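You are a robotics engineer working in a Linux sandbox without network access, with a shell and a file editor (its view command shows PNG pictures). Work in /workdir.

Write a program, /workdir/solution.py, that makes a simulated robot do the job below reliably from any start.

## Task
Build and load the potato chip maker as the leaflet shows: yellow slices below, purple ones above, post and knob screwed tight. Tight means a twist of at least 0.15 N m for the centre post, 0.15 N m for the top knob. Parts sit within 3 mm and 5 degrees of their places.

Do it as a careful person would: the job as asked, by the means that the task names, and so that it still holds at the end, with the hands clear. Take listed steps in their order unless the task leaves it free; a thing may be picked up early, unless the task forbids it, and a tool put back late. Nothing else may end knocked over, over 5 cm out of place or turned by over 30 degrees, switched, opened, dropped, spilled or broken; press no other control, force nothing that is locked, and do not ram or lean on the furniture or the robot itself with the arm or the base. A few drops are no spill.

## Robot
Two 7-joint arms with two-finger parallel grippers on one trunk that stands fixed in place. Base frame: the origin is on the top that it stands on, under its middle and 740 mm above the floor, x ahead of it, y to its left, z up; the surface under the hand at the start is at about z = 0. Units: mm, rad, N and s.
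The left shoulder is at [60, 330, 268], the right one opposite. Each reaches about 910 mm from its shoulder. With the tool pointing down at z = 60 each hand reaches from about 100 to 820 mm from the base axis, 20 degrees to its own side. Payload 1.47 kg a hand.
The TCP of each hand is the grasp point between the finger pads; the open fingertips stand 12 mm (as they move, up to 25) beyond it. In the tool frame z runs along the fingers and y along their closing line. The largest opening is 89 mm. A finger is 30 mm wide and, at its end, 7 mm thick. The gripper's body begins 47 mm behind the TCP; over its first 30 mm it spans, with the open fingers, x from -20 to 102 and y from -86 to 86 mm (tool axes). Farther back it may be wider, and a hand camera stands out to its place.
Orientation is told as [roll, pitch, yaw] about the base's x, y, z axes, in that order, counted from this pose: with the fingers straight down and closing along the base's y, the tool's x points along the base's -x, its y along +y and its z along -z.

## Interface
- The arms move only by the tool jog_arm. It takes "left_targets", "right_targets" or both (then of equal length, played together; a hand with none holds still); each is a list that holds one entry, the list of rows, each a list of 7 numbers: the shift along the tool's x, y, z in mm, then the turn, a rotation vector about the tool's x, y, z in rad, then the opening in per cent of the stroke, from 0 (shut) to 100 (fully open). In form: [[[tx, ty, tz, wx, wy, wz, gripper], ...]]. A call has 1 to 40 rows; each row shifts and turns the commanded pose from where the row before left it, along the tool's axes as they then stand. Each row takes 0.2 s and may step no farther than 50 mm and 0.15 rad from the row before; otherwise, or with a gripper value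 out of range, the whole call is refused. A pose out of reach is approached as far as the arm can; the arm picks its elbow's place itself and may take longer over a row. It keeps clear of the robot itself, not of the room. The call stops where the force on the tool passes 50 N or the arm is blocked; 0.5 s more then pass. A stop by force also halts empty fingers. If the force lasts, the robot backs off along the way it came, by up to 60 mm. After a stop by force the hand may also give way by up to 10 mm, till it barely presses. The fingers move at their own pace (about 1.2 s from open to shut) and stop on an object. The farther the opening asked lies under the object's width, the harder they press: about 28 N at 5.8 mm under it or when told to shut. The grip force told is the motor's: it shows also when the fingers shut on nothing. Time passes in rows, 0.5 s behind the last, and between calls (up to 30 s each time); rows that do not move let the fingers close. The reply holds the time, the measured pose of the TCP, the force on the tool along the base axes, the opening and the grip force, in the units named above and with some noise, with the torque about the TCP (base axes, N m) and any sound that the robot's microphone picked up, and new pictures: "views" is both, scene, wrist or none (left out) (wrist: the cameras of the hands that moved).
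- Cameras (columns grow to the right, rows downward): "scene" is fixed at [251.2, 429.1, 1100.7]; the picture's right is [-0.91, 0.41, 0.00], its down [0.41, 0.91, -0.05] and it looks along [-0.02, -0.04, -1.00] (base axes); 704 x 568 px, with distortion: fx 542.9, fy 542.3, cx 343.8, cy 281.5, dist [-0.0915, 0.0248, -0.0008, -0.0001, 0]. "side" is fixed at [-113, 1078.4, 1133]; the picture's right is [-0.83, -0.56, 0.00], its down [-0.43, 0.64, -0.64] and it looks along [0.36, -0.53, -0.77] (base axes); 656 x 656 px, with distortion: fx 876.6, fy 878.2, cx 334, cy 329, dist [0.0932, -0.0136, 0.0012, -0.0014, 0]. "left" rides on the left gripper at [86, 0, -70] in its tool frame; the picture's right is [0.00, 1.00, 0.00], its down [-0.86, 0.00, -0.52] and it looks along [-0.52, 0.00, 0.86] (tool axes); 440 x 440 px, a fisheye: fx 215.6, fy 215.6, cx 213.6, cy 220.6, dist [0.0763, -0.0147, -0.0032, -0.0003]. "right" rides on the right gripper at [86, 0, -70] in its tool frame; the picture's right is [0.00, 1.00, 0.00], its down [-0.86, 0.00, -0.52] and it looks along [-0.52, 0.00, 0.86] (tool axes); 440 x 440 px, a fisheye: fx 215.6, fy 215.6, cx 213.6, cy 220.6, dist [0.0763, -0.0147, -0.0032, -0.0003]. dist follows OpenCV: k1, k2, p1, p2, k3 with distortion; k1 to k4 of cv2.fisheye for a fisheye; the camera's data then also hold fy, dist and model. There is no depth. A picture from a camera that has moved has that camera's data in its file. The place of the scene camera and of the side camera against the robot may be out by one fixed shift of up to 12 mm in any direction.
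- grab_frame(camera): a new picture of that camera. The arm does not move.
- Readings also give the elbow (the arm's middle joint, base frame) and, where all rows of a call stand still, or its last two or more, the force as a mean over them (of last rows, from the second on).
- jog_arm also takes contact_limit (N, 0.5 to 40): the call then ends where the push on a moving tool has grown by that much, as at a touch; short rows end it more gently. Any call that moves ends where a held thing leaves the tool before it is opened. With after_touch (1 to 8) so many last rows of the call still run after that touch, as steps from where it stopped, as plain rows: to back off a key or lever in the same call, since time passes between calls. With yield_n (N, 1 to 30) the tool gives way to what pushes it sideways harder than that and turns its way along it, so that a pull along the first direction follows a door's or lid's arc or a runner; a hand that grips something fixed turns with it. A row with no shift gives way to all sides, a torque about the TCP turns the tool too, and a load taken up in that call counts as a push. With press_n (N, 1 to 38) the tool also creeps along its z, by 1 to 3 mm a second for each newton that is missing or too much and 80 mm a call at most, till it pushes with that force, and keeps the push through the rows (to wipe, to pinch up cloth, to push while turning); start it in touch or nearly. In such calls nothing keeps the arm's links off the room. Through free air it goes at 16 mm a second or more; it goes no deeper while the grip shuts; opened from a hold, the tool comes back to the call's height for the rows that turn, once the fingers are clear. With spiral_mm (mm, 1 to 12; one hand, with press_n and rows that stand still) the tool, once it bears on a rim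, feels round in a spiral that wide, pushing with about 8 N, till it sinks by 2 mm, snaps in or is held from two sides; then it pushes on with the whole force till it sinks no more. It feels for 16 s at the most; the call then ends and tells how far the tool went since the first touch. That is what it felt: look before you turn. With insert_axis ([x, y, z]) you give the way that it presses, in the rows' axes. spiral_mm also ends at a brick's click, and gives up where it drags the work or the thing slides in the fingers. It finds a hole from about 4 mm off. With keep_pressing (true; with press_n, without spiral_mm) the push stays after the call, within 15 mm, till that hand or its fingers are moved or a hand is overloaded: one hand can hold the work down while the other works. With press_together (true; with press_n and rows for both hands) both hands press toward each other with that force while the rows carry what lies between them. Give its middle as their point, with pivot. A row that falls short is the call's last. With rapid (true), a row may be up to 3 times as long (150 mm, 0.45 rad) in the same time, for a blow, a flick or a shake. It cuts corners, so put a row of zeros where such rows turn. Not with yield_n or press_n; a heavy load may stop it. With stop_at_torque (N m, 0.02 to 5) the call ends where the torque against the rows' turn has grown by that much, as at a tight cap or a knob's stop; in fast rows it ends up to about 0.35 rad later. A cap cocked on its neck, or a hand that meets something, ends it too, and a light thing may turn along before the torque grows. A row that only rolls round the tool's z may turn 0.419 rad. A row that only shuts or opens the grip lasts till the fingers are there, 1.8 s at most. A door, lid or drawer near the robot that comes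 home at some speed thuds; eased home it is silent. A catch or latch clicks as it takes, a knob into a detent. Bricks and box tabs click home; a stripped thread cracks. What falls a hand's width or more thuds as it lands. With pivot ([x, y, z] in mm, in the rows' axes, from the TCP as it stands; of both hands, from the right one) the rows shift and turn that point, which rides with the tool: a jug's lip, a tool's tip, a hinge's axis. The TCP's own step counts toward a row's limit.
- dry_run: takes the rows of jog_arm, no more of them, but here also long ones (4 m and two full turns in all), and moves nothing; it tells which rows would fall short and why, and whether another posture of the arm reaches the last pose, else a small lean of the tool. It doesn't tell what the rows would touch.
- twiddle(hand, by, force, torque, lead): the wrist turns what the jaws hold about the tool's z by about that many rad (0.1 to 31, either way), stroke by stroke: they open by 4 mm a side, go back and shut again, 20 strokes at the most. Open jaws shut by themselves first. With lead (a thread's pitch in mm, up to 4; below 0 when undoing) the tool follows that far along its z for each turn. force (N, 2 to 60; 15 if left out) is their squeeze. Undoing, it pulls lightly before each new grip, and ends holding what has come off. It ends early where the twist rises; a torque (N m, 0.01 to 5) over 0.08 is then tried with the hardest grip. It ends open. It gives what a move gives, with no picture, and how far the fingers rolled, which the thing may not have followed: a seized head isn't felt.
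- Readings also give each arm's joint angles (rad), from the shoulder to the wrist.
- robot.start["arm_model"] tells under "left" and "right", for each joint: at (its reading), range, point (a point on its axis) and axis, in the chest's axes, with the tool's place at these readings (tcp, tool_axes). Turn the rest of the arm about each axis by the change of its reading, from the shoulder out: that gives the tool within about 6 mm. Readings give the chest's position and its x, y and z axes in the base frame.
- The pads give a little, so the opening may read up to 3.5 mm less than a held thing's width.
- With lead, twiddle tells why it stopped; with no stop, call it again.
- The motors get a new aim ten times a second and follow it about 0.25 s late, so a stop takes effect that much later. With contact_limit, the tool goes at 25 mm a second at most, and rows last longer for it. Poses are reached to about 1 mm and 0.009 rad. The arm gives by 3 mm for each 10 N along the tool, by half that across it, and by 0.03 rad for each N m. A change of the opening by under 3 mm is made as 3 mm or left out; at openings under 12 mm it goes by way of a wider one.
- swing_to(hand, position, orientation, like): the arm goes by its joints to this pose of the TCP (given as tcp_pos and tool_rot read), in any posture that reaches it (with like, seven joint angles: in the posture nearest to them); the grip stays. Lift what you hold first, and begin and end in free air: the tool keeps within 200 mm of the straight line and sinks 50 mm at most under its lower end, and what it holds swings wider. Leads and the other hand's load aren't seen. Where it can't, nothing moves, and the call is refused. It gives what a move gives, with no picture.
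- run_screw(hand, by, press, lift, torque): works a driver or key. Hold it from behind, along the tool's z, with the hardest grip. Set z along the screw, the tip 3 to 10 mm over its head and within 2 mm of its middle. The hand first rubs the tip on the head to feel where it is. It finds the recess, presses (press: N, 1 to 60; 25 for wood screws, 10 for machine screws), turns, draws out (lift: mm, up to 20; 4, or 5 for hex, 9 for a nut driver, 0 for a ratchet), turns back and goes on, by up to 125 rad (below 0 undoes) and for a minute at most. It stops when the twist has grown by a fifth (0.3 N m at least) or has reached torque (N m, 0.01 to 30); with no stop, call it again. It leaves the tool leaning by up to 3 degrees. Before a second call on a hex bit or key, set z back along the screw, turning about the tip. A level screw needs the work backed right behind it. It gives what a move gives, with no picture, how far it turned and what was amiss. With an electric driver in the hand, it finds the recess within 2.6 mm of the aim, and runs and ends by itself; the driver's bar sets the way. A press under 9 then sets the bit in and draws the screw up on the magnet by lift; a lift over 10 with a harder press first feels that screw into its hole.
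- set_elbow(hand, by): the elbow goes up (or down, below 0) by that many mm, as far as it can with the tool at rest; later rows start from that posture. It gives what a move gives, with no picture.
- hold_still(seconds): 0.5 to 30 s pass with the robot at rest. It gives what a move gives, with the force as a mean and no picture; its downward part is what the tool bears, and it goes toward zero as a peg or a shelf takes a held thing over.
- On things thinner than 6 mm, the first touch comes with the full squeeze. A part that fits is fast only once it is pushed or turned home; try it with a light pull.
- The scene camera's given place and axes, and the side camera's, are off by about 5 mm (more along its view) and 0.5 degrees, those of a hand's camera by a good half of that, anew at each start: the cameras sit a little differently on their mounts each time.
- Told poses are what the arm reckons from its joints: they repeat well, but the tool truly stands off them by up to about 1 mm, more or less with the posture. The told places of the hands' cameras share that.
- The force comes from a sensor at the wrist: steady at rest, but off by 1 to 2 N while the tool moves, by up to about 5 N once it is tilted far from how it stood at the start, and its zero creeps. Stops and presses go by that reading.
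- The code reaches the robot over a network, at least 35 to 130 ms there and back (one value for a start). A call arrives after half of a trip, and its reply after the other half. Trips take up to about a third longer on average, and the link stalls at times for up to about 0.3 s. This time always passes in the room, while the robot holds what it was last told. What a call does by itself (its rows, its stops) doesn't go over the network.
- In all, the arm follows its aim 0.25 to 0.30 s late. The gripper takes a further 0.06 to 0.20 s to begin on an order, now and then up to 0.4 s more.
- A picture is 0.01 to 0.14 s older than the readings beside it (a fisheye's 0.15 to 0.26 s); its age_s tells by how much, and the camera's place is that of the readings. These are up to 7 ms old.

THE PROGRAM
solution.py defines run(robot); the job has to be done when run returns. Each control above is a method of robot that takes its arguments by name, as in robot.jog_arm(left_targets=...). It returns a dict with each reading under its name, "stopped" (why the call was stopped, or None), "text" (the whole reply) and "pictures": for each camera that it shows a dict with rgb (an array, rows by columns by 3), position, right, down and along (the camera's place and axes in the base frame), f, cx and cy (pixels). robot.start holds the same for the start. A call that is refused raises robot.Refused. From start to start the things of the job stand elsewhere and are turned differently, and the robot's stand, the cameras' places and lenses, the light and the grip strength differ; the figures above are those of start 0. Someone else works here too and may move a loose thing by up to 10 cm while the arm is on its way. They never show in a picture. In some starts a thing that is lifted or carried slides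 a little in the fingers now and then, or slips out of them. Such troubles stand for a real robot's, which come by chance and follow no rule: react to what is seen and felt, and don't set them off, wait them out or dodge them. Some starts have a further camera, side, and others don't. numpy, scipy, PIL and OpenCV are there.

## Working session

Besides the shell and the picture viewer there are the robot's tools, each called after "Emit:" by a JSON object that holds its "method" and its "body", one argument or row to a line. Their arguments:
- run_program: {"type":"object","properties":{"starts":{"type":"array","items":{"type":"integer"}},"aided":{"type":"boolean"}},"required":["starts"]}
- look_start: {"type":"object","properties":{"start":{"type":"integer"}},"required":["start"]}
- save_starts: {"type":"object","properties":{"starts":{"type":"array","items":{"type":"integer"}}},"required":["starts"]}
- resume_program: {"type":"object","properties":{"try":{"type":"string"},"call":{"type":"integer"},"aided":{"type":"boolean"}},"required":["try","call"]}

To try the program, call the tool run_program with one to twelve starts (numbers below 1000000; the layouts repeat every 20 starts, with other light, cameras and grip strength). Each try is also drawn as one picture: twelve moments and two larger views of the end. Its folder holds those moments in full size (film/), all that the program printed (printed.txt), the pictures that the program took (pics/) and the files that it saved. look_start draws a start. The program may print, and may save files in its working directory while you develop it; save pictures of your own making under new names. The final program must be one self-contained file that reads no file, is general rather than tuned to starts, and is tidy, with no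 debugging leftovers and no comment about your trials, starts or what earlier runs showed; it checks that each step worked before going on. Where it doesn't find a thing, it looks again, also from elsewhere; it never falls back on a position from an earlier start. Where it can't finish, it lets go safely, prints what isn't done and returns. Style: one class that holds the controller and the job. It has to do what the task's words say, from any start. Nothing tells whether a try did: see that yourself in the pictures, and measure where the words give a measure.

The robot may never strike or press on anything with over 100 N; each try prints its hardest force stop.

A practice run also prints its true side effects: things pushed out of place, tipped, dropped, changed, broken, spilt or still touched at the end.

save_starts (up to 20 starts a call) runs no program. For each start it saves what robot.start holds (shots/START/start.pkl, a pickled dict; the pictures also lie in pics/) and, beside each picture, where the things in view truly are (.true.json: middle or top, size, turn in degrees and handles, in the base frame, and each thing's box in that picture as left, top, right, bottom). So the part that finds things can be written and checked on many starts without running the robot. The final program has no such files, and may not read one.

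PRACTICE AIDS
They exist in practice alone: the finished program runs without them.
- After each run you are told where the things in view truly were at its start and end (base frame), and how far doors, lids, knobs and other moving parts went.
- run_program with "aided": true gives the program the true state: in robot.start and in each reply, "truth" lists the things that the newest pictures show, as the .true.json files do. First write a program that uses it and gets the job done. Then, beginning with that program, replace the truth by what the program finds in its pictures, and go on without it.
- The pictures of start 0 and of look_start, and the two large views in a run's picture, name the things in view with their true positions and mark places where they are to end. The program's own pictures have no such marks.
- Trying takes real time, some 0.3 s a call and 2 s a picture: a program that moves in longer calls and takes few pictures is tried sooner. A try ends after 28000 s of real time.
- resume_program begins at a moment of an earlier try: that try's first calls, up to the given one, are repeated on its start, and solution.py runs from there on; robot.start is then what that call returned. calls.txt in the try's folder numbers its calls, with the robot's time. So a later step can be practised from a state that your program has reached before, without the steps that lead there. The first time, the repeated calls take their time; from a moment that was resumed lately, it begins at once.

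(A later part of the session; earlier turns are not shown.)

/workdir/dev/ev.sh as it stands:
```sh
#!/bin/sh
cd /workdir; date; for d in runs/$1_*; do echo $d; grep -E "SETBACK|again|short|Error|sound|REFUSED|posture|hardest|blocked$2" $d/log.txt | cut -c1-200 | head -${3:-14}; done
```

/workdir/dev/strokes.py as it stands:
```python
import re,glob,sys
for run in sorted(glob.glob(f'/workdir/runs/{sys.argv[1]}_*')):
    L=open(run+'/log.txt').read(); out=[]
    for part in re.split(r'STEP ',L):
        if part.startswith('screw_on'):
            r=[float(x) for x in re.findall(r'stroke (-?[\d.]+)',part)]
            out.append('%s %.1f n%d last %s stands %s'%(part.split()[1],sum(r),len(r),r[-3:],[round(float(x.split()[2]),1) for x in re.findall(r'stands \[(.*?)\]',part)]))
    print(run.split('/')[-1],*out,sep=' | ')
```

Emit:
{"method": "run_program", "body": {
  "starts": [200,201,202,203,204,205,206,207,208,209]
}}

```text
start 200: the program ran to its end; ended at 854 s after 546 calls; force stops 0; side effects: none; picture: runs/028_start200/film.png
truly, at the start (base frame, mm): drip dish middle [322.0, 311.0, 21.0], turned 58.0 degrees; slotted ring middle [239.0, -54.0, 13.0], turned -89.0 degrees; yellow potato slice middle [214.0, 578.0, 28.0], turned -93.0 degrees; yellow potato slice middle [258.0, 576.0, 28.0], turned -93.0 degrees; yellow potato slice middle [302.0, 574.0, 28.0], turned -93.0 degrees; yellow potato slice middle [346.0, 571.0, 28.0], turned -93.0 degrees; yellow potato slice middle [390.0, 569.0, 28.0], turned -93.0 degrees; yellow potato slice middle [434.0, 566.0, 28.0], turned -93.0 degrees; slotted ring middle [389.0, 37.0, 13.0], turned -89.0 degrees; purple potato slice middle [218.0, 658.0, 28.0], turned -93.0 degrees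; purple potato slice middle [262.0, 656.0, 28.0], turned -93.0 degrees; purple potato slice middle [306.0, 653.0, 28.0], turned -93.0 degrees; purple potato slice middle [350.0, 651.0, 28.0], turned -93.0 degrees; purple potato slice middle [394.0, 649.0, 28.0], turned -93.0 degrees; purple potato slice middle [438.0, 646.0, 28.0], turned -93.0 degrees; centre post middle [405.0, -93.0, 49.0], turned 91.0 degrees
truly, at the end (base frame, mm): drip dish middle [323.0, 311.0, 21.0], turned 58.0 degrees; slotted ring middle [324.0, 311.0, 95.0], turned -25.0 degrees; yellow potato slice middle [370.0, 288.0, 35.0], turned 153.0 degrees; yellow potato slice middle [367.0, 338.0, 35.0], turned -147.0 degrees; yellow potato slice middle [327.0, 260.0, 35.0], turned 93.0 degrees; yellow potato slice middle [322.0, 361.0, 35.0], turned -86.0 degrees; yellow potato slice middle [283.0, 285.0, 35.0], turned -147.0 degrees; yellow potato slice middle [281.0, 333.0, 35.0], turned 153.0 degrees; slotted ring middle [324.0, 311.0, 19.0], turned -27.0 degrees; purple potato slice middle [370.0, 289.0, 111.0], turned 155.0 degrees; purple potato slice middle [366.0, 340.0, 111.0], turned -146.0 degrees; purple potato slice middle [329.0, 260.0, 111.0], turned 95.0 degrees; purple potato slice middle [320.0, 361.0, 111.0], turned -85.0 degrees; purple potato slice middle [284.0, 283.0, 111.0], turned -145.0 degrees; purple potato slice middle [279.0, 332.0, 111.0], turned 154.0 degrees; centre post middle [323.0, 311.0, 72.0], turned 143.0 degrees

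start 201: the program ran to its end; ended at 850 s after 569 calls; force stops 0; side effects: none; picture: runs/028_start201/film.png
truly, at the start (base frame, mm): drip dish middle [347.0, 353.0, 21.0], turned 86.0 degrees; slotted ring middle [247.0, -131.0, 13.0], turned -84.0 degrees; yellow potato slice middle [213.0, 646.0, 28.0], turned -104.0 degrees; yellow potato slice middle [255.0, 636.0, 28.0], turned -104.0 degrees; yellow potato slice middle [298.0, 625.0, 28.0], turned -104.0 degrees; yellow potato slice middle [341.0, 614.0, 28.0], turned -104.0 degrees; yellow potato slice middle [383.0, 603.0, 28.0], turned -104.0 degrees; yellow potato slice middle [426.0, 593.0, 28.0], turned -104.0 degrees; slotted ring middle [387.0, -26.0, 13.0], turned -84.0 degrees; purple potato slice middle [232.0, 724.0, 28.0], turned -104.0 degrees; purple potato slice middle [275.0, 713.0, 28.0], turned -104.0 degrees; purple potato slice middle [318.0, 702.0, 28.0], turned -104.0 degrees; purple potato slice middle [360.0, 692.0, 28.0], turned -104.0 degrees; purple potato slice middle [403.0, 681.0, 28.0], turned -104.0 degrees; purple potato slice middle [446.0, 670.0, 28.0], turned -104.0 degrees; centre post middle [415.0, -154.0, 49.0], turned 96.0 degrees
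truly, at the end (base frame, mm): drip dish middle [346.0, 354.0, 21.0], turned 87.0 degrees; slotted ring middle [347.0, 353.0, 95.0], turned -22.0 degrees; yellow potato slice middle [394.0, 334.0, 35.0], turned 156.0 degrees; yellow potato slice middle [388.0, 385.0, 35.0], turned -144.0 degrees; yellow potato slice middle [354.0, 303.0, 35.0], turned 96.0 degrees; yellow potato slice middle [341.0, 405.0, 35.0], turned -82.0 degrees; yellow potato slice middle [308.0, 326.0, 35.0], turned -143.0 degrees; yellow potato slice middle [303.0, 373.0, 35.0], turned 157.0 degrees; slotted ring middle [347.0, 354.0, 19.0], turned -23.0 degrees; purple potato slice middle [396.0, 334.0, 111.0], turned 158.0 degrees; purple potato slice middle [388.0, 385.0, 111.0], turned -142.0 degrees; purple potato slice middle [354.0, 303.0, 111.0], turned 98.0 degrees; purple potato slice middle [340.0, 404.0, 111.0], turned -81.0 degrees; purple potato slice middle [309.0, 323.0, 111.0], turned -142.0 degrees; purple potato slice middle [302.0, 371.0, 111.0], turned 158.0 degrees; centre post middle [346.0, 354.0, 72.0], turned 149.0 degrees

start 202: the program ran to its end; ended at 474 s after 290 calls; force stops 0; side effects: none; picture: runs/028_start202/film.png
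truly, at the start (base frame, mm): drip dish middle [326.0, -33.0, 21.0], turned -166.0 degrees; slotted ring middle [243.0, -446.0, 13.0], turned -79.0 degrees; yellow potato slice middle [217.0, 248.0, 28.0], turned -85.0 degrees; yellow potato slice middle [261.0, 252.0, 28.0], turned -85.0 degrees; yellow potato slice middle [305.0, 256.0, 28.0], turned -85.0 degrees; yellow potato slice middle [349.0, 259.0, 28.0], turned -85.0 degrees; yellow potato slice middle [393.0, 263.0, 28.0], turned -85.0 degrees; yellow potato slice middle [437.0, 267.0, 28.0], turned -85.0 degrees; slotted ring middle [373.0, -329.0, 13.0], turned -79.0 degrees; purple potato slice middle [211.0, 328.0, 28.0], turned -85.0 degrees; purple potato slice middle [254.0, 332.0, 28.0], turned -85.0 degrees; purple potato slice middle [298.0, 335.0, 28.0], turned -85.0 degrees; purple potato slice middle [342.0, 339.0, 28.0], turned -85.0 degrees; purple potato slice middle [386.0, 343.0, 28.0], turned -85.0 degrees; purple potato slice middle [430.0, 346.0, 28.0], turned -85.0 degrees; centre post middle [412.0, -453.0, 49.0], turned 101.0 degrees
truly, at the end (base frame, mm): drip dish middle [326.0, -33.0, 21.0], turned -166.0 degrees; slotted ring middle [326.0, -32.0, 19.0], turned 38.0 degrees; yellow potato slice middle [333.0, -82.0, 35.0], turned -82.0 degrees; yellow potato slice middle [371.0, -50.0, 35.0], turned -22.0 degrees; yellow potato slice middle [286.0, -64.0, 35.0], turned 38.0 degrees; yellow potato slice middle [364.0, -2.0, 35.0], turned 38.0 degrees; yellow potato slice middle [279.0, -13.0, 35.0], turned -22.0 degrees; yellow potato slice middle [318.0, 18.0, 35.0], turned -82.0 degrees; slotted ring middle [326.0, -32.0, 95.0], turned -19.0 degrees; purple potato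 slice middle [211.0, 328.0, 28.0], turned -85.0 degrees; purple potato slice middle [254.0, 332.0, 28.0], turned -85.0 degrees; purple potato slice middle [298.0, 335.0, 28.0], turned -85.0 degrees; purple potato slice middle [342.0, 339.0, 28.0], turned -85.0 degrees; purple potato slice middle [386.0, 343.0, 28.0], turned -85.0 degrees; purple potato slice middle [430.0, 347.0, 28.0], turned -85.0 degrees; centre post middle [326.0, -33.0, 72.0], turned -175.0 degrees
Not done: screwing the top knob tight, loading the purple slices. Last trouble: it found no way there; nothing moved.

start 203: the program ran to its end; ended at 845 s after 520 calls; force stops 0; side effects: none; picture: runs/028_start203/film.png
truly, at the start (base frame, mm): drip dish middle [284.0, 331.0, 21.0], turned -132.0 degrees; slotted ring middle [181.0, -161.0, 13.0], turned -89.0 degrees; yellow potato slice middle [178.0, 624.0, 28.0], turned -96.0 degrees; yellow potato slice middle [222.0, 619.0, 28.0], turned -96.0 degrees; yellow potato slice middle [265.0, 615.0, 28.0], turned -96.0 degrees; yellow potato slice middle [309.0, 610.0, 28.0], turned -96.0 degrees; yellow potato slice middle [353.0, 606.0, 28.0], turned -96.0 degrees; yellow potato slice middle [397.0, 601.0, 28.0], turned -96.0 degrees; slotted ring middle [329.0, -68.0, 13.0], turned -89.0 degrees; purple potato slice middle [186.0, 704.0, 28.0], turned -96.0 degrees; purple potato slice middle [230.0, 699.0, 28.0], turned -96.0 degrees; purple potato slice middle [274.0, 694.0, 28.0], turned -96.0 degrees; purple potato slice middle [317.0, 690.0, 28.0], turned -96.0 degrees; purple potato slice middle [361.0, 685.0, 28.0], turned -96.0 degrees; purple potato slice middle [405.0, 681.0, 28.0], turned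 -96.0 degrees; centre post middle [346.0, -198.0, 49.0], turned 91.0 degrees
truly, at the end (base frame, mm): drip dish middle [284.0, 332.0, 21.0], turned -132.0 degrees; slotted ring middle [284.0, 332.0, 95.0], turned -28.0 degrees; yellow potato slice middle [327.0, 358.0, 35.0], turned -150.0 degrees; yellow potato slice middle [328.0, 307.0, 35.0], turned 151.0 degrees; yellow potato slice middle [284.0, 383.0, 35.0], turned -89.0 degrees; yellow potato slice middle [284.0, 282.0, 35.0], turned 91.0 degrees; yellow potato slice middle [239.0, 357.0, 35.0], turned 151.0 degrees; yellow potato slice middle [239.0, 306.0, 35.0], turned -149.0 degrees; slotted ring middle [284.0, 332.0, 19.0], turned -30.0 degrees; purple potato slice middle [329.0, 309.0, 111.0], turned 152.0 degrees; purple potato slice middle [328.0, 360.0, 111.0], turned -148.0 degrees; purple potato slice middle [285.0, 284.0, 111.0], turned 92.0 degrees; purple potato slice middle [284.0, 382.0, 111.0], turned -88.0 degrees; purple potato slice middle [243.0, 307.0, 111.0], turned -148.0 degrees; purple potato slice middle [242.0, 355.0, 111.0], turned 152.0 degrees; centre post middle [284.0, 332.0, 72.0], turned 143.0 degrees

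start 204: the program ran to its end; ended at 892 s after 553 calls; force stops 0; side effects: none; picture: runs/028_start204/film.png
truly, at the start (base frame, mm): drip dish middle [342.0, 1.0, 21.0], turned -159.0 degrees; slotted ring middle [269.0, -412.0, 13.0], turned -92.0 degrees; yellow potato slice middle [224.0, 361.0, 28.0], turned -108.0 degrees; yellow potato slice middle [266.0, 347.0, 28.0], turned -108.0 degrees; yellow potato slice middle [308.0, 334.0, 28.0], turned -108.0 degrees; yellow potato slice middle [350.0, 321.0, 28.0], turned -108.0 degrees; yellow potato slice middle [392.0, 307.0, 28.0], turned -108.0 degrees; yellow potato slice middle [433.0, 294.0, 28.0], turned -108.0 degrees; slotted ring middle [422.0, -327.0, 13.0], turned -92.0 degrees; purple potato slice middle [248.0, 437.0, 28.0], turned -108.0 degrees; purple potato slice middle [290.0, 424.0, 28.0], turned -108.0 degrees; purple potato slice middle [332.0, 410.0, 28.0], turned -108.0 degrees; purple potato slice middle [374.0, 397.0, 28.0], turned -108.0 degrees; purple potato slice middle [416.0, 383.0, 28.0], turned -108.0 degrees; purple potato slice middle [458.0, 370.0, 28.0], turned -108.0 degrees; centre post middle [432.0, -458.0, 49.0], turned 88.0 degrees
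truly, at the end (base frame, mm): drip dish middle [343.0, 1.0, 21.0], turned -157.0 degrees; slotted ring middle [342.0, 1.0, 95.0], turned -15.0 degrees; yellow potato slice middle [354.0, -48.0, 35.0], turned 103.0 degrees; yellow potato slice middle [389.0, -13.0, 35.0], turned 163.0 degrees; yellow potato slice middle [305.0, -34.0, 35.0], turned 43.0 degrees; yellow potato slice middle [379.0, 36.0, 35.0], turned -137.0 degrees; yellow potato slice middle [296.0, 15.0, 35.0], turned 163.0 degrees; yellow potato slice middle [331.0, 48.0, 35.0], turned 103.0 degrees; slotted ring middle [342.0, 1.0, 19.0], turned -17.0 degrees; purple potato slice middle [355.0, -48.0, 111.0], turned 106.0 degrees; purple potato slice middle [392.0, -13.0, 111.0], turned 166.0 degrees; purple potato slice middle [306.0, -36.0, 111.0], turned 46.0 degrees; purple potato slice middle [378.0, 38.0, 111.0], turned -135.0 degrees; purple potato slice middle [295.0, 13.0, 111.0], turned 165.0 degrees; purple potato slice middle [328.0, 51.0, 111.0], turned 105.0 degrees; centre post middle [343.0, 1.0, 72.0], turned 172.0 degrees

start 205: the program ran to its end; ended at 846 s after 522 calls; force stops 0; side effects: none; picture: runs/028_start205/film.png
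truly, at the start (base frame, mm): drip dish middle [281.0, 147.0, 21.0], turned 54.0 degrees; slotted ring middle [234.0, -209.0, 13.0], turned -93.0 degrees; yellow potato slice middle [173.0, 512.0, 28.0], turned -98.0 degrees; yellow potato slice middle [217.0, 506.0, 28.0], turned -98.0 degrees; yellow potato slice middle [261.0, 500.0, 28.0], turned -98.0 degrees; yellow potato slice middle [304.0, 494.0, 28.0], turned -98.0 degrees; yellow potato slice middle [348.0, 488.0, 28.0], turned -98.0 degrees; yellow potato slice middle [391.0, 482.0, 28.0], turned -98.0 degrees; slotted ring middle [390.0, -128.0, 13.0], turned -93.0 degrees; purple potato slice middle [184.0, 591.0, 28.0], turned -98.0 degrees; purple potato slice middle [228.0, 585.0, 28.0], turned -98.0 degrees; purple potato slice middle [271.0, 579.0, 28.0], turned -98.0 degrees; purple potato slice middle [315.0, 573.0, 28.0], turned -98.0 degrees; purple potato slice middle [359.0, 567.0, 28.0], turned -98.0 degrees; purple potato slice middle [402.0, 561.0, 28.0], turned -98.0 degrees; centre post middle [397.0, -259.0, 49.0], turned 87.0 degrees
truly, at the end (base frame, mm): drip dish middle [281.0, 147.0, 21.0], turned 54.0 degrees; slotted ring middle [281.0, 146.0, 95.0], turned -68.0 degrees; yellow potato slice middle [300.0, 101.0, 35.0], turned 111.0 degrees; yellow potato slice middle [332.0, 139.0, 35.0], turned 171.0 degrees; yellow potato slice middle [251.0, 107.0, 35.0], turned 52.0 degrees; yellow potato slice middle [313.0, 186.0, 35.0], turned -129.0 degrees; yellow potato slice middle [233.0, 153.0, 35.0], turned 172.0 degrees; yellow potato slice middle [263.0, 192.0, 35.0], turned 111.0 degrees; slotted ring middle [282.0, 147.0, 19.0], turned -68.0 degrees; purple potato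 slice middle [300.0, 99.0, 111.0], turned 112.0 degrees; purple potato slice middle [332.0, 139.0, 111.0], turned 171.0 degrees; purple potato slice middle [250.0, 106.0, 111.0], turned 51.0 degrees; purple potato slice middle [313.0, 187.0, 111.0], turned -129.0 degrees; purple potato slice middle [233.0, 154.0, 111.0], turned 171.0 degrees; purple potato slice middle [263.0, 192.0, 111.0], turned 111.0 degrees; centre post middle [281.0, 147.0, 72.0], turned 139.0 degrees

start 206: the program ran to its end; ended at 901 s after 533 calls; force stops 0; side effects: none; picture: runs/028_start206/film.png
truly, at the start (base frame, mm): drip dish middle [289.0, -122.0, 21.0], turned 165.0 degrees; slotted ring middle [158.0, -586.0, 13.0], turned -104.0 degrees; yellow potato slice middle [190.0, 77.0, 28.0], turned -92.0 degrees; yellow potato slice middle [234.0, 75.0, 28.0], turned -92.0 degrees; yellow potato slice middle [278.0, 74.0, 28.0], turned -92.0 degrees; yellow potato slice middle [322.0, 73.0, 28.0], turned -92.0 degrees; yellow potato slice middle [366.0, 72.0, 28.0], turned -92.0 degrees; yellow potato slice middle [410.0, 71.0, 28.0], turned -92.0 degrees; slotted ring middle [325.0, -535.0, 13.0], turned -104.0 degrees; purple potato slice middle [192.0, 157.0, 28.0], turned -92.0 degrees; purple potato slice middle [236.0, 155.0, 28.0], turned -92.0 degrees; purple potato slice middle [280.0, 154.0, 28.0], turned -92.0 degrees; purple potato slice middle [324.0, 153.0, 28.0], turned -92.0 degrees; purple potato slice middle [368.0, 152.0, 28.0], turned -92.0 degrees; purple potato slice middle [412.0, 151.0, 28.0], turned -92.0 degrees; centre post middle [308.0, -665.0, 49.0], turned 76.0 degrees
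truly, at the end (base frame, mm): drip dish middle [288.0, -122.0, 21.0], turned 165.0 degrees; slotted ring middle [288.0, -121.0, 19.0], turned 27.0 degrees; yellow potato slice middle [286.0, -170.0, 35.0], turned -93.0 degrees; yellow potato slice middle [329.0, -147.0, 35.0], turned -33.0 degrees; yellow potato slice middle [243.0, -144.0, 35.0], turned 27.0 degrees; yellow potato slice middle [332.0, -98.0, 35.0], turned 27.0 degrees; yellow potato slice middle [246.0, -94.0, 35.0], turned -33.0 degrees; yellow potato slice middle [291.0, -71.0, 35.0], turned -93.0 degrees; slotted ring middle [288.0, -123.0, 95.0], turned -32.0 degrees; purple potato slice middle [285.0, -174.0, 111.0], turned -92.0 degrees; purple potato slice middle [330.0, -149.0, 111.0], turned -33.0 degrees; purple potato slice middle [241.0, -146.0, 111.0], turned 27.0 degrees; purple potato slice middle [333.0, -98.0, 111.0], turned 27.0 degrees; purple potato slice middle [244.0, -94.0, 111.0], turned -33.0 degrees; purple potato slice middle [290.0, -71.0, 111.0], turned -92.0 degrees; centre post middle [288.0, -122.0, 72.0], turned 158.0 degrees

start 207: the program ran to its end; ended at 882 s after 541 calls; force stops 0; side effects: none; picture: runs/028_start207/film.png
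truly, at the start (base frame, mm): drip dish middle [338.0, -75.0, 21.0], turned -14.0 degrees; slotted ring middle [259.0, -514.0, 13.0], turned -85.0 degrees; yellow potato slice middle [215.0, 209.0, 28.0], turned -83.0 degrees; yellow potato slice middle [259.0, 215.0, 28.0], turned -83.0 degrees; yellow potato slice middle [302.0, 220.0, 28.0], turned -83.0 degrees; yellow potato slice middle [346.0, 225.0, 28.0], turned -83.0 degrees; yellow potato slice middle [390.0, 231.0, 28.0], turned -83.0 degrees; yellow potato slice middle [433.0, 236.0, 28.0], turned -83.0 degrees; slotted ring middle [401.0, -412.0, 13.0], turned -85.0 degrees; purple potato slice middle [205.0, 288.0, 28.0], turned -83.0 degrees; purple potato slice middle [249.0, 294.0, 28.0], turned -83.0 degrees; purple potato slice middle [292.0, 299.0, 28.0], turned -83.0 degrees; purple potato slice middle [336.0, 305.0, 28.0], turned -83.0 degrees; purple potato slice middle [380.0, 310.0, 28.0], turned -83.0 degrees; purple potato slice middle [423.0, 316.0, 28.0], turned -83.0 degrees; centre post middle [427.0, -540.0, 49.0], turned 95.0 degrees
truly, at the end (base frame, mm): drip dish middle [337.0, -74.0, 21.0], turned -14.0 degrees; slotted ring middle [338.0, -74.0, 19.0], turned 35.0 degrees; yellow potato slice middle [384.0, -95.0, 35.0], turned -25.0 degrees; yellow potato slice middle [342.0, -122.0, 35.0], turned -85.0 degrees; yellow potato slice middle [296.0, -102.0, 35.0], turned 34.0 degrees; yellow potato slice middle [378.0, -46.0, 35.0], turned 34.0 degrees; yellow potato slice middle [293.0, -52.0, 35.0], turned -25.0 degrees; yellow potato slice middle [334.0, -24.0, 35.0], turned -86.0 degrees; slotted ring middle [337.0, -74.0, 95.0], turned -25.0 degrees; purple potato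 slice middle [341.0, -125.0, 111.0], turned 94.0 degrees; purple potato slice middle [382.0, -95.0, 111.0], turned -25.0 degrees; purple potato slice middle [294.0, -103.0, 111.0], turned 35.0 degrees; purple potato slice middle [377.0, -46.0, 111.0], turned 34.0 degrees; purple potato slice middle [291.0, -52.0, 111.0], turned -25.0 degrees; purple potato slice middle [333.0, -23.0, 111.0], turned -85.0 degrees; top knob middle [337.0, -74.0, 118.0], turned 136.0 degrees

start 208: the program ran to its end; ended at 861 s after 546 calls; force stops 0; side effects: none; picture: runs/028_start208/film.png
truly, at the start (base frame, mm): drip dish middle [330.0, -1.0, 21.0], turned 86.0 degrees; slotted ring middle [234.0, -375.0, 13.0], turned -87.0 degrees; yellow potato slice middle [245.0, 340.0, 28.0], turned -82.0 degrees; yellow potato slice middle [289.0, 346.0, 28.0], turned -82.0 degrees; yellow potato slice middle [332.0, 352.0, 28.0], turned -82.0 degrees; yellow potato slice middle [376.0, 358.0, 28.0], turned -82.0 degrees; yellow potato slice middle [419.0, 364.0, 28.0], turned -82.0 degrees; yellow potato slice middle [463.0, 369.0, 28.0], turned -82.0 degrees; slotted ring middle [380.0, -278.0, 13.0], turned -87.0 degrees; purple potato slice middle [234.0, 419.0, 28.0], turned -82.0 degrees; purple potato slice middle [278.0, 425.0, 28.0], turned -82.0 degrees; purple potato slice middle [321.0, 431.0, 28.0], turned -82.0 degrees; purple potato slice middle [365.0, 437.0, 28.0], turned -82.0 degrees; purple potato slice middle [409.0, 443.0, 28.0], turned -82.0 degrees; purple potato slice middle [452.0, 449.0, 28.0], turned -82.0 degrees; centre post middle [401.0, -407.0, 49.0], turned 93.0 degrees
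truly, at the end (base frame, mm): drip dish middle [329.0, 0.0, 21.0], turned 86.0 degrees; slotted ring middle [330.0, 1.0, 19.0], turned -20.0 degrees; yellow potato slice middle [338.0, -51.0, 35.0], turned 100.0 degrees; yellow potato slice middle [376.0, -16.0, 35.0], turned -20.0 degrees; yellow potato slice middle [291.0, -31.0, 35.0], turned -141.0 degrees; yellow potato slice middle [367.0, 32.0, 35.0], turned 40.0 degrees; yellow potato slice middle [283.0, 18.0, 35.0], turned -20.0 degrees; yellow potato slice middle [321.0, 50.0, 35.0], turned -80.0 degrees; slotted ring middle [330.0, 1.0, 95.0], turned -21.0 degrees; purple potato slice middle [377.0, -17.0, 111.0], turned 159.0 degrees; purple potato slice middle [339.0, -49.0, 111.0], turned 100.0 degrees; purple potato slice middle [370.0, 34.0, 111.0], turned -141.0 degrees; purple potato slice middle [292.0, -31.0, 111.0], turned 39.0 degrees; purple potato slice middle [322.0, 49.0, 111.0], turned 99.0 degrees; purple potato slice middle [284.0, 19.0, 111.0], turned 159.0 degrees; centre post middle [329.0, 0.0, 72.0], turned 145.0 degrees

start 209: the program ran to its end; ended at 865 s after 551 calls; force stops 0; side effects: none; picture: runs/028_start209/film.png
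truly, at the start (base frame, mm): drip dish middle [357.0, 194.0, 21.0], turned -19.0 degrees; slotted ring middle [270.0, -244.0, 13.0], turned -100.0 degrees; yellow potato slice middle [226.0, 488.0, 28.0], turned -101.0 degrees; yellow potato slice middle [269.0, 480.0, 28.0], turned -101.0 degrees; yellow potato slice middle [312.0, 471.0, 28.0], turned -101.0 degrees; yellow potato slice middle [355.0, 463.0, 28.0], turned -101.0 degrees; yellow potato slice middle [399.0, 455.0, 28.0], turned -101.0 degrees; yellow potato slice middle [442.0, 447.0, 28.0], turned -101.0 degrees; slotted ring middle [434.0, -183.0, 13.0], turned -100.0 degrees; purple potato slice middle [241.0, 566.0, 28.0], turned -101.0 degrees; purple potato slice middle [284.0, 558.0, 28.0], turned -101.0 degrees; purple potato slice middle [327.0, 550.0, 28.0], turned -101.0 degrees; purple potato slice middle [370.0, 542.0, 28.0], turned -101.0 degrees; purple potato slice middle [413.0, 533.0, 28.0], turned -101.0 degrees; purple potato slice middle [457.0, 525.0, 28.0], turned -101.0 degrees; centre post middle [425.0, -313.0, 49.0], turned 80.0 degrees
truly, at the end (base frame, mm): drip dish middle [357.0, 194.0, 21.0], turned -19.0 degrees; slotted ring middle [357.0, 193.0, 95.0], turned -47.0 degrees; yellow potato slice middle [408.0, 199.0, 35.0], turned -174.0 degrees; yellow potato slice middle [387.0, 152.0, 35.0], turned 126.0 degrees; yellow potato slice middle [336.0, 147.0, 35.0], turned 66.0 degrees; yellow potato slice middle [378.0, 240.0, 35.0], turned -114.0 degrees; yellow potato slice middle [309.0, 188.0, 35.0], turned -174.0 degrees; yellow potato slice middle [329.0, 233.0, 35.0], turned 126.0 degrees; slotted ring middle [357.0, 193.0, 19.0], turned -54.0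 degrees; purple potato slice middle [393.0, 156.0, 111.0], turned 133.0 degrees; purple potato slice middle [406.0, 204.0, 111.0], turned -167.0 degrees; purple potato slice middle [341.0, 143.0, 111.0], turned 73.0 degrees; purple potato slice middle [372.0, 242.0, 111.0], turned -106.0 degrees; purple potato slice middle [309.0, 181.0, 111.0], turned -166.0 degrees; purple potato slice middle [323.0, 228.0, 111.0], turned 133.0 degrees; centre post middle [357.0, 194.0, 72.0], turned 131.0 degrees
```

```bash
cd /workdir/dev; ./ev.sh 028 "|stray|righting" 12; python3 strokes.py 028; tail -60 ../runs/028_start202/log.txt | cut -c1-220 | head -36
```

```text
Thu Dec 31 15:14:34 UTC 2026
runs/028_start200
[234 371.7]   swing_to {'stopped': 'stopped (right hand): the arm was blocked; the commanded pose is now the measured one', 'hardest press of base, trunk or arm so far': '48 N'}
[234 371.7] SETBACK stopped (right hand): the arm was blocked; the commanded pose is now the measured one
[235 373.1]   swing_to {'hardest press of base, trunk or arm so far': '48 N'}
[236 374.0]   jog_arm {'hardest press of base, trunk or arm so far': '48 N'}
[237 375.6]   swing_to {'stopped': 'stopped (right hand): the arm was blocked; the commanded pose is now the measured one', 'hardest press of base, trunk or arm so far': '48 N'}
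[237 375.6] SETBACK stopped (right hand): the arm was blocked; the commanded pose is now the measured one
[238 376.7]   jog_arm {'hardest press of base, trunk or arm so far': '48 N'}
[239 378.6]   swing_to {'stopped': 'stopped (right hand): the arm was blocked (forearm on something outside); the commanded pose is now the measured one', 'hardest press of base, trunk or arm so far':
[239 378.6] SETBACK stopped (right hand): the arm was blocked (forearm on something outside); the commanded pose is now the measured one
[240 379.6]   jog_arm {'hardest press of base, trunk or arm so far': '48 N'}
[241 381.5]   swing_to {'hardest press of base, trunk or arm so far': '48 N'}
[242 383.6]   swing_to {'hardest press of base, trunk or arm so far': '48 N'}
runs/028_start201
[234 354.5] righting 0 1
[250 373.4] righting 0 2
[274 405.2]   swing_to {'stopped': 'stopped (right hand): the arm was blocked; the commanded pose is now the measured one'}
[274 405.2] SETBACK stopped (right hand): the arm was blocked; the commanded pose is now the measured one
[277 409.8]   swing_to {'stopped': 'stopped (right hand): the arm was blocked; the commanded pose is now the measured one', 'hardest press of base, trunk or arm so far': '95 N'}
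[277 409.8] SETBACK stopped (right hand): the arm was blocked; the commanded pose is now the measured one
[278 410.7]   jog_arm {'hardest press of base, trunk or arm so far': '95 N'}
[279 412.3]   swing_to {'hardest press of base, trunk or arm so far': '95 N'}
[280 414.3]   swing_to {'hardest press of base, trunk or arm so far': '95 N'}
[281 416.3]   swing_to {'hardest press of base, trunk or arm so far': '95 N'}
[282 419.3]   swing_to {'hardest press of base, trunk or arm so far': '95 N'}
[283 421.8]   jog_arm {'hardest press of base, trunk or arm so far': '95 N'}
runs/028_start202
[275] REFUSED swing_to it found no way there; nothing moved
[275 457.7] SETBACK it found no way there; nothing moved
[277] REFUSED swing_to it found no way there; nothing moved
[277 459.2] SETBACK it found no way there; nothing moved
[279] REFUSED swing_to it found no way there; nothing moved
[279 460.6] SETBACK it found no way there; nothing moved
[281] REFUSED swing_to it found no way there; nothing moved
[281 461.9] SETBACK it found no way there; nothing moved
[283] REFUSED swing_to it found no way there; nothing moved
[283 463.2] SETBACK it found no way there; nothing moved
[285] REFUSED swing_to it found no way there; nothing moved
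[285 464.6] SETBACK it found no way there; nothing moved
runs/028_start203
[247 400.2]   swing_to {'stopped': 'stopped (right hand): the arm was blocked (forearm on something outside); the commanded pose is now the measured one', 'hardest press of base, trunk or arm so far':
[247 400.2] SETBACK stopped (right hand): the arm was blocked (forearm on something outside); the commanded pose is now the measured one
[248 401.3]   jog_arm {'hardest press of base, trunk or arm so far': '67 N'}
[249 403.2]   swing_to {'hardest press of base, trunk or arm so far': '67 N'}
[250 405.3]   swing_to {'hardest press of base, trunk or arm so far': '67 N'}
[251 407.3]   swing_to {'hardest press of base, trunk or arm so far': '67 N'}
[252 410.5]   swing_to {'hardest press of base, trunk or arm so far': '67 N'}
[253 413.1]   jog_arm {'hardest press of base, trunk or arm so far': '67 N'}
[254 413.9]   jog_arm {'hardest press of base, trunk or arm so far': '67 N'}
[254 413.9] again ring [(array([ 269.2, -135.6,    4.7]), 0.95, 0.74)]
[254 413.9] SETBACK the ring was moved
[255 415.7]   jog_arm {'hardest press of base, trunk or arm so far': '67 N'}
runs/028_start204
[147 225.4] stray yellow [341.03   2.28   0.  ] []
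[153 238.4] stray yellow [300.     2.28   0.  ] []
[159 251.3] stray yellow [ 300.   -157.72    0.  ] []
[165 264.0] stray yellow [300.   162.28   0.  ] [(array([221.4, 360.5,  29.8]), 99, 0.58, np.float32(0.69)), (array([254.9, 332.9,  99.1]), 47, 0.33, np.float32(0.49))]
runs/028_start205
runs/028_start206
runs/028_start207
[266 436.7] SETBACK the fingers met something on their way round the ring
runs/028_start208
runs/028_start209
028_start200 | post 18.9 n8 last [1.98, 1.26, 0.01] stands [36.2, 28.3] | knob 38.1 n14 last [1.98, 1.45, 0.03] stands [110.1, 104.1]
028_start201 | post 18.9 n8 last [1.97, 1.24, 0.01] stands [37.1, 28.7] | knob 38.2 n14 last [1.98, 1.62, 0.06] stands [110.7, 104.3]
028_start202 | post 19.0 n8 last [1.98, 1.3, 0.03] stands [37.1, 28.0] | knob 0.0 n0 last [] stands [] | knob 0.0 n0 last [] stands [] | knob 0.0 n0 last [] stands [] | knob 0.0 n0 last [] stands [] | knob 0.0 n0 last [] stands [] | knob 0.0 n0 last [] stands [] | knob 0.0 n0 last [] stands []
028_start203 | post 19.0 n8 last [1.97, 1.26, 0.02] stands [37.4, 28.2] | knob 38.0 n14 last [1.97, 1.33, 0.14] stands [110.6, 104.2]
028_start204 | post 19.0 n8 last [1.98, 1.25, 0.01] stands [36.1, 28.2] | knob 37.8 n14 last [1.98, 1.22, 0.01] stands [110.3, 104.4]
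028_start205 | post 19.0 n8 last [1.97, 1.25, 0.02] stands [35.7, 28.4] | knob 37.9 n14 last [1.98, 1.26, 0.04] stands [110.8, 103.7]
028_start206 | post 19.0 n8 last [1.98, 1.24, 0.03] stands [35.1, 27.3] | knob 38.1 n14 last [1.98, 1.37, 0.13] stands [110.6, 103.6]
028_start207 | post 19.0 n8 last [1.98, 1.26, 0.03] stands [36.8, 28.3] | knob 38.0 n14 last [1.97, 1.46, 0.02] stands [110.5, 103.4]
028_start208 | post 19.0 n8 last [1.97, 1.25, 0.03] stands [36.6, 28.9] | knob 38.4 n14 last [1.98, 1.51, 0.33] stands [110.6, 104.4]
028_start209 | post 19.0 n8 last [1.97, 1.27, 0.04] stands [36.2, 28.1] | knob 38.1 n14 last [1.97, 1.39, 0.17] stands [110.4, 103.3]
[170 270.0] width 26.9 27.7 [0.2, 0.2, 0.6]
[175 276.9] in hand post [-1.3  0.1  0.1] [-0.1  1.8 -0. ] 0.7 0.86
[175 276.9] confirm dish [325.7 -33.2  -0. ] 0.0 0.77 0.92
[178 281.2]   jog_arm {'stopped': "stopped in row 9 (right hand): the force on the tool changed by as much as was asked"}
[179 282.6]   jog_arm {'stopped': "stopped in row 4 (right hand): the force on the tool changed by as much as was asked"}
[179 282.6] lower 9.24 0.0 [-0.11  0.17 -9.24]
[179 282.6] slip on 8.24 [-0.12  0.17 -8.24] [0.3, -0.4, 0.8]
[188 298.7] confirm dish [326.8 -33.3  -0.2] 0.0 1.0 0.64
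[188 298.7] stands [326.74 -33.24  37.14] 1.0 0.9
[196 316.0] stroke 3.14 [326.46 -33.14  79.35] [-1.1, 0.9, 2.2] [-0.02, -0.02, 0.03]
[202 327.9] stroke 3.15 [326.35 -33.21  77.65] [-0.7, 1.3, 2.9] [-0.01, -0.07, 0.04]
[207 338.8] stroke 3.15 [326.43 -33.21  76.1 ] [-1.6, 2.0, 2.4] [-0.22, -0.14, 0.03]
[215 352.5] stroke 3.14 [326.42 -33.14  74.3 ] [-2.2, 3.1, 2.8] [0.15, 0.04, 0.04]
[220 364.1] stroke 3.14 [326.47 -33.15  73.25] [-0.8, 1.3, 3.0] [0.01, -0.03, 0.03]
[228 381.7] stroke 1.98 [326.19 -33.14  71.9 ] [-2.7, 3.8, 9.4] [0.07, 0.07, 0.04]
[233 394.8]   jog_arm {'stopped': 'stopped in row 30 (left hand): the torque grew by the amount asked; the commanded pose is now the measured one'}
[233 394.8] stroke 1.3 [326.5  -33.15  71.5 ] [1.1, -0.9, -0.1] [-0.2, 0.19, -0.07]
[238 402.7]   jog_arm {'stopped': 'stopped in row 7 (left hand): the torque grew by the amount asked; the commanded pose is now the measured one'}
[238 402.7] stroke 0.03 [326.47 -33.2   71.5 ] [-0.2, -0.1, 0.6] [0.04, 0.0, -0.23]
[241 406.9] confirm dish [327.1 -32.9  -0.1] 0.0 0.91 0.89
[241 406.9] stands [327.1  -33.01  28.04] 1.0 0.87
[241 406.9] STEP load 0
[245 412.9] see ring 0 [326.1 -32.   10.7] 98.2 1.0 0.79
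[245 412.9] leans [-0.009, 0.0, 0.031, 0.013, -0.009, -0.026]
[245 412.9] STEP put_ring 1
[253 428.5] search ring [(array([ 371.8, -328. ,    3.3]), 1.0, 0.76)]
[256 432.3] confirm ring [ 372.2 -328.7    4.4] -19.0 0.85 0.84
[259 436.3] grab ring right miss [ 0.3  0.5 -0.2] [-0.009, -0.093, 0.016, 2.813, -0.009, 0.419, -0.175]
[260 437.7] width 29.9 28.3 [-0.1, 0.4, 0.5]
[265 443.9] in hand ring [ 0.5  0.  -0.1] [ 0. -0. -0.] 0.73 0.93
[265 443.9] confirm dish [325.9 -33.2   0. ] 0.0 0.35 1.0
[269 450.5]   jog_arm {'stopped': "stopped in row 14 (right hand): the force on the tool changed by as much as was asked"}
[269 450.5] slip on 0.25 [ 0.37 -0.   -0.25] [-0.3, 0.7, 0.6]
[274 457.7] see ring 1 [326.2 -32.4  86.3] 40.8 1.0 0.79
[274 457.7] leans [None, None, None, None, None, None]
[274 457.7] STEP screw_on knob
```

View /workdir/runs/028_start202/film.png

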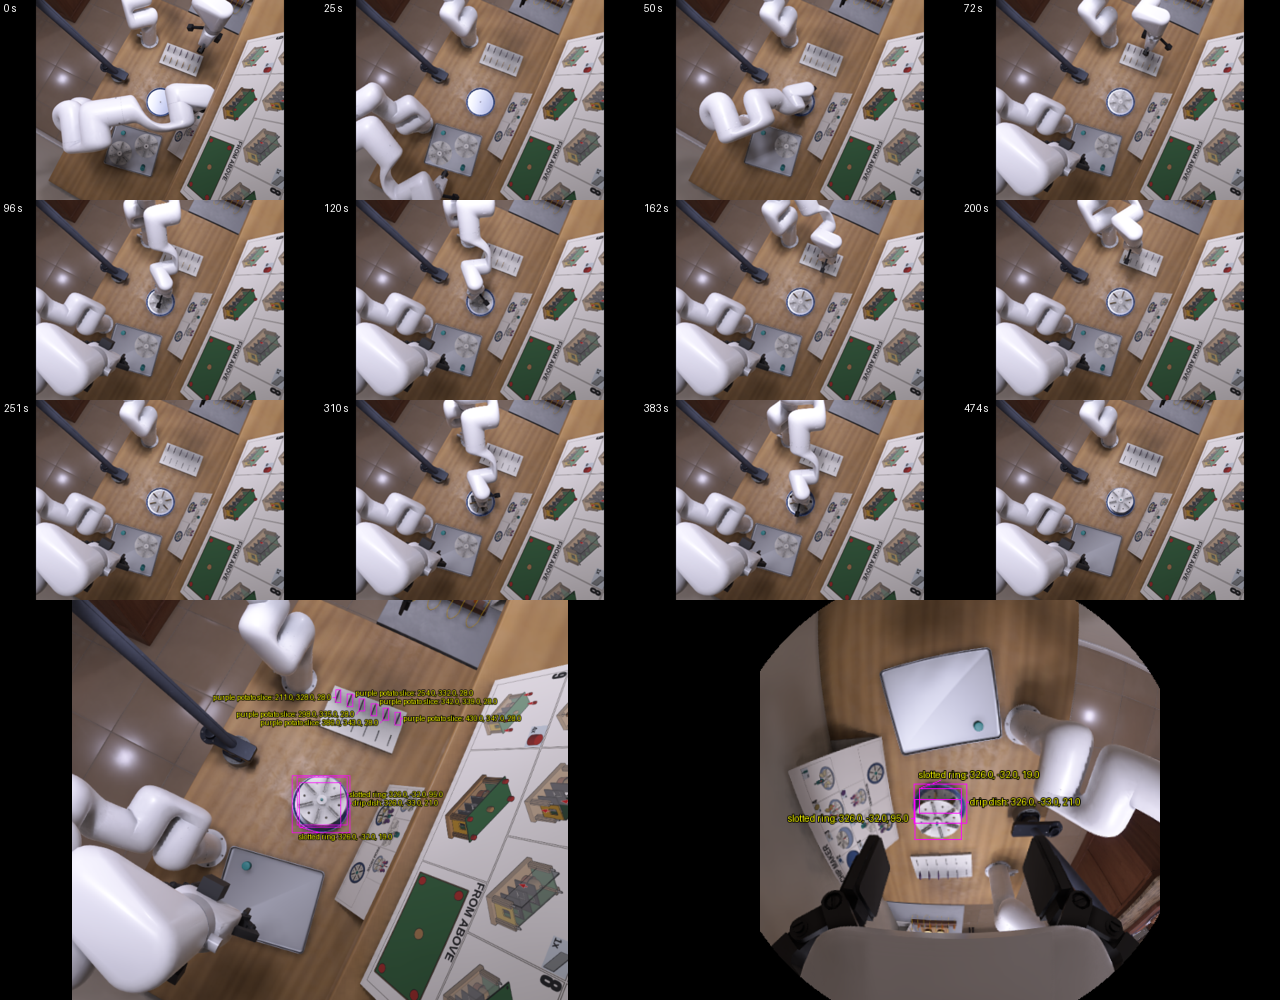

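```bash
cd /workdir/runs; ls 028_start200 | grep -v pkl; for a in "200 228 243" "201 270 281" "203 243 252" "202 270 290"; do set -- $a; echo == $1; awk -v a=$2 -v b=$3 '{n=$1+0} n>=a && n<=b' 028_start$1/calls.txt | cut -c1-330; done
```

```text
calls.txt
film
film.png
log.txt
pics
printed.txt
solution.py
== 200
228 361.2 s jog_arm
229 362.0 s jog_arm
230 363.2 s jog_arm
231 364.9 s swing_to
232 366.9 s swing_to
233 369.0 s swing_to
234 371.7 s swing_to
235 373.1 s swing_to
236 374.0 s jog_arm
237 375.6 s swing_to
238 376.7 s jog_arm
239 378.6 s swing_to
240 379.6 s jog_arm
241 381.5 s swing_to
242 383.6 s swing_to
243 385.6 s swing_to
== 201
270 396.9 s jog_arm
271 399.6 s swing_to
272 401.6 s swing_to
273 403.6 s swing_to
274 405.2 s swing_to
275 406.3 s swing_to
276 407.1 s jog_arm
277 409.8 s swing_to
278 410.7 s jog_arm
279 412.3 s swing_to
280 414.3 s swing_to
281 416.3 s swing_to
== 203
243 392.7 s swing_to
244 394.8 s swing_to
245 396.8 s swing_to
246 397.6 s jog_arm
247 400.2 s swing_to
248 401.3 s jog_arm
249 403.2 s swing_to
250 405.3 s swing_to
251 407.3 s swing_to
252 410.5 s swing_to
== 202
270 452.0 s jog_arm
271 453.4 s jog_arm
272 454.8 s jog_arm
273 456.9 s swing_to
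274 457.7 s jog_arm
275 459.2 s jog_arm
276 460.6 s jog_arm
277 461.9 s jog_arm
278 463.2 s jog_arm
279 464.6 s jog_arm
280 465.9 s jog_arm
281 467.2 s jog_arm
282 471.4 s swing_to
283 473.5 s swing_to
```

```bash
cd /workdir/runs; for a in "200 226 246" "201 268 284" "203 240 254"; do set -- $a; echo == $1; awk -v a=$2 -v b=$3 '{n=substr($1,2)+0} n>=a && n<=b' 028_start$1/log.txt | grep -v "{'hardest" | cut -c1-230; done; grep -l "hardest\|blocked" */log.txt; grep -h "search knob" 028_*/log.txt
```

```text
== 200
[229 362.0] see ring 0 [323.7 310.5  10.4] 33.2 1.0 0.71
[229 362.0] leans [-0.009, -0.013, -0.017, -0.009, 0.009, 0.026]
[229 362.0] STEP put_ring 1
[234 371.7]   swing_to {'stopped': 'stopped (right hand): the arm was blocked; the commanded pose is now the measured one', 'hardest press of base, trunk or arm so far': '48 N'}
[234 371.7] SETBACK stopped (right hand): the arm was blocked; the commanded pose is now the measured one
[234 371.7] STEP put_ring 1
[236 374.0] search ring [(array([236. , -51.9,   2.9]), 1.0, 0.83)]
[237 375.6]   swing_to {'stopped': 'stopped (right hand): the arm was blocked; the commanded pose is now the measured one', 'hardest press of base, trunk or arm so far': '48 N'}
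[237 375.6] SETBACK stopped (right hand): the arm was blocked; the commanded pose is now the measured one
[238 376.7] STEP put_ring 1
[239 378.6]   swing_to {'stopped': 'stopped (right hand): the arm was blocked (forearm on something outside); the commanded pose is now the measured one', 'hardest press of base, trunk or arm so far': '48 N'}
[239 378.6] SETBACK stopped (right hand): the arm was blocked (forearm on something outside); the commanded pose is now the measured one
[240 379.6] STEP put_ring 1
[246 390.2] confirm ring [239.3 -54.7   4.5] -29.5 0.86 0.84
== 201
[269 395.8] see ring 0 [347.4 353.6  10.8] 36.9 1.0 0.75
[269 395.8] leans [-0.004, -0.009, -0.013, 0.0, 0.017, 0.004]
[269 395.8] STEP put_ring 1
[274 405.2]   swing_to {'stopped': 'stopped (right hand): the arm was blocked; the commanded pose is now the measured one'}
[274 405.2] SETBACK stopped (right hand): the arm was blocked; the commanded pose is now the measured one
[274 405.2] STEP put_ring 1
[276 407.1] search ring [(array([ 244.2, -130.2,    3.3]), 1.0, 0.86)]
[277 409.8]   swing_to {'stopped': 'stopped (right hand): the arm was blocked; the commanded pose is now the measured one', 'hardest press of base, trunk or arm so far': '95 N'}
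[277 409.8] SETBACK stopped (right hand): the arm was blocked; the commanded pose is now the measured one
[278 410.7] STEP put_ring 1
[284 422.6] confirm ring [ 246.7 -131.4    5.1] -24.2 0.87 0.8
== 203
[240 385.2] see ring 0 [283.2 332.6  10.7] 31.1 1.0 0.86
[240 385.2] leans [-0.013, -0.022, 0.022, 0.022, 0.009, -0.017]
[240 385.2] STEP put_ring 1
[246 397.6] search ring [(array([ 178.9, -158.4,    2.7]), 1.0, 0.88)]
[246 397.6] search knob [(array([163.9, -28.7,   3. ]), 1.0, 0.99)]
[247 400.2]   swing_to {'stopped': 'stopped (right hand): the arm was blocked (forearm on something outside); the commanded pose is now the measured one', 'hardest press of base, trunk or arm so far': '67 N'}
[247 400.2] SETBACK stopped (right hand): the arm was blocked (forearm on something outside); the commanded pose is now the measured one
[248 401.3] STEP put_ring 1
[254 413.9] confirm ring [ 179.9 -160.4    6.6] -26.7 0.83 0.17
[254 413.9] again ring [(array([ 269.2, -135.6,    4.7]), 0.95, 0.74)]
[254 413.9] SETBACK the ring was moved
009_start3/log.txt
009_start5/log.txt
028_start200/log.txt
028_start201/log.txt
028_start203/log.txt
[6 13.1] search knob [(array([224.6,  75.6,   3. ]), 1.0, 1.0)]
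[6 13.7] search knob [(array([220.2,  -2.9,   3. ]), 1.0, 0.99)]
[11 25.6] search knob [(array([ 201.9, -319.5,    3. ]), 1.0, 1.0)]
[246 397.6] search knob [(array([163.9, -28.7,   3. ]), 1.0, 0.99)]
[11 23.7] search knob [(array([ 257.6, -278.2,    3. ]), 1.0, 0.98)]
[6 13.1] search knob [(array([227.7, -77.3,   3. ]), 1.0, 1.0)]
[11 26.3] search knob [(array([ 174. , -454.7,    3. ]), 0.87, 1.0)]
[11 25.5] search knob [(array([ 234.5, -383.9,    3. ]), 1.0, 0.9)]
[11 23.6] search knob [(array([ 213.4, -243.3,    3. ]), 1.0, 0.94)]
[6 13.3] search knob [(array([ 278.9, -113.7,    3. ]), 1.0, 0.99)]
```

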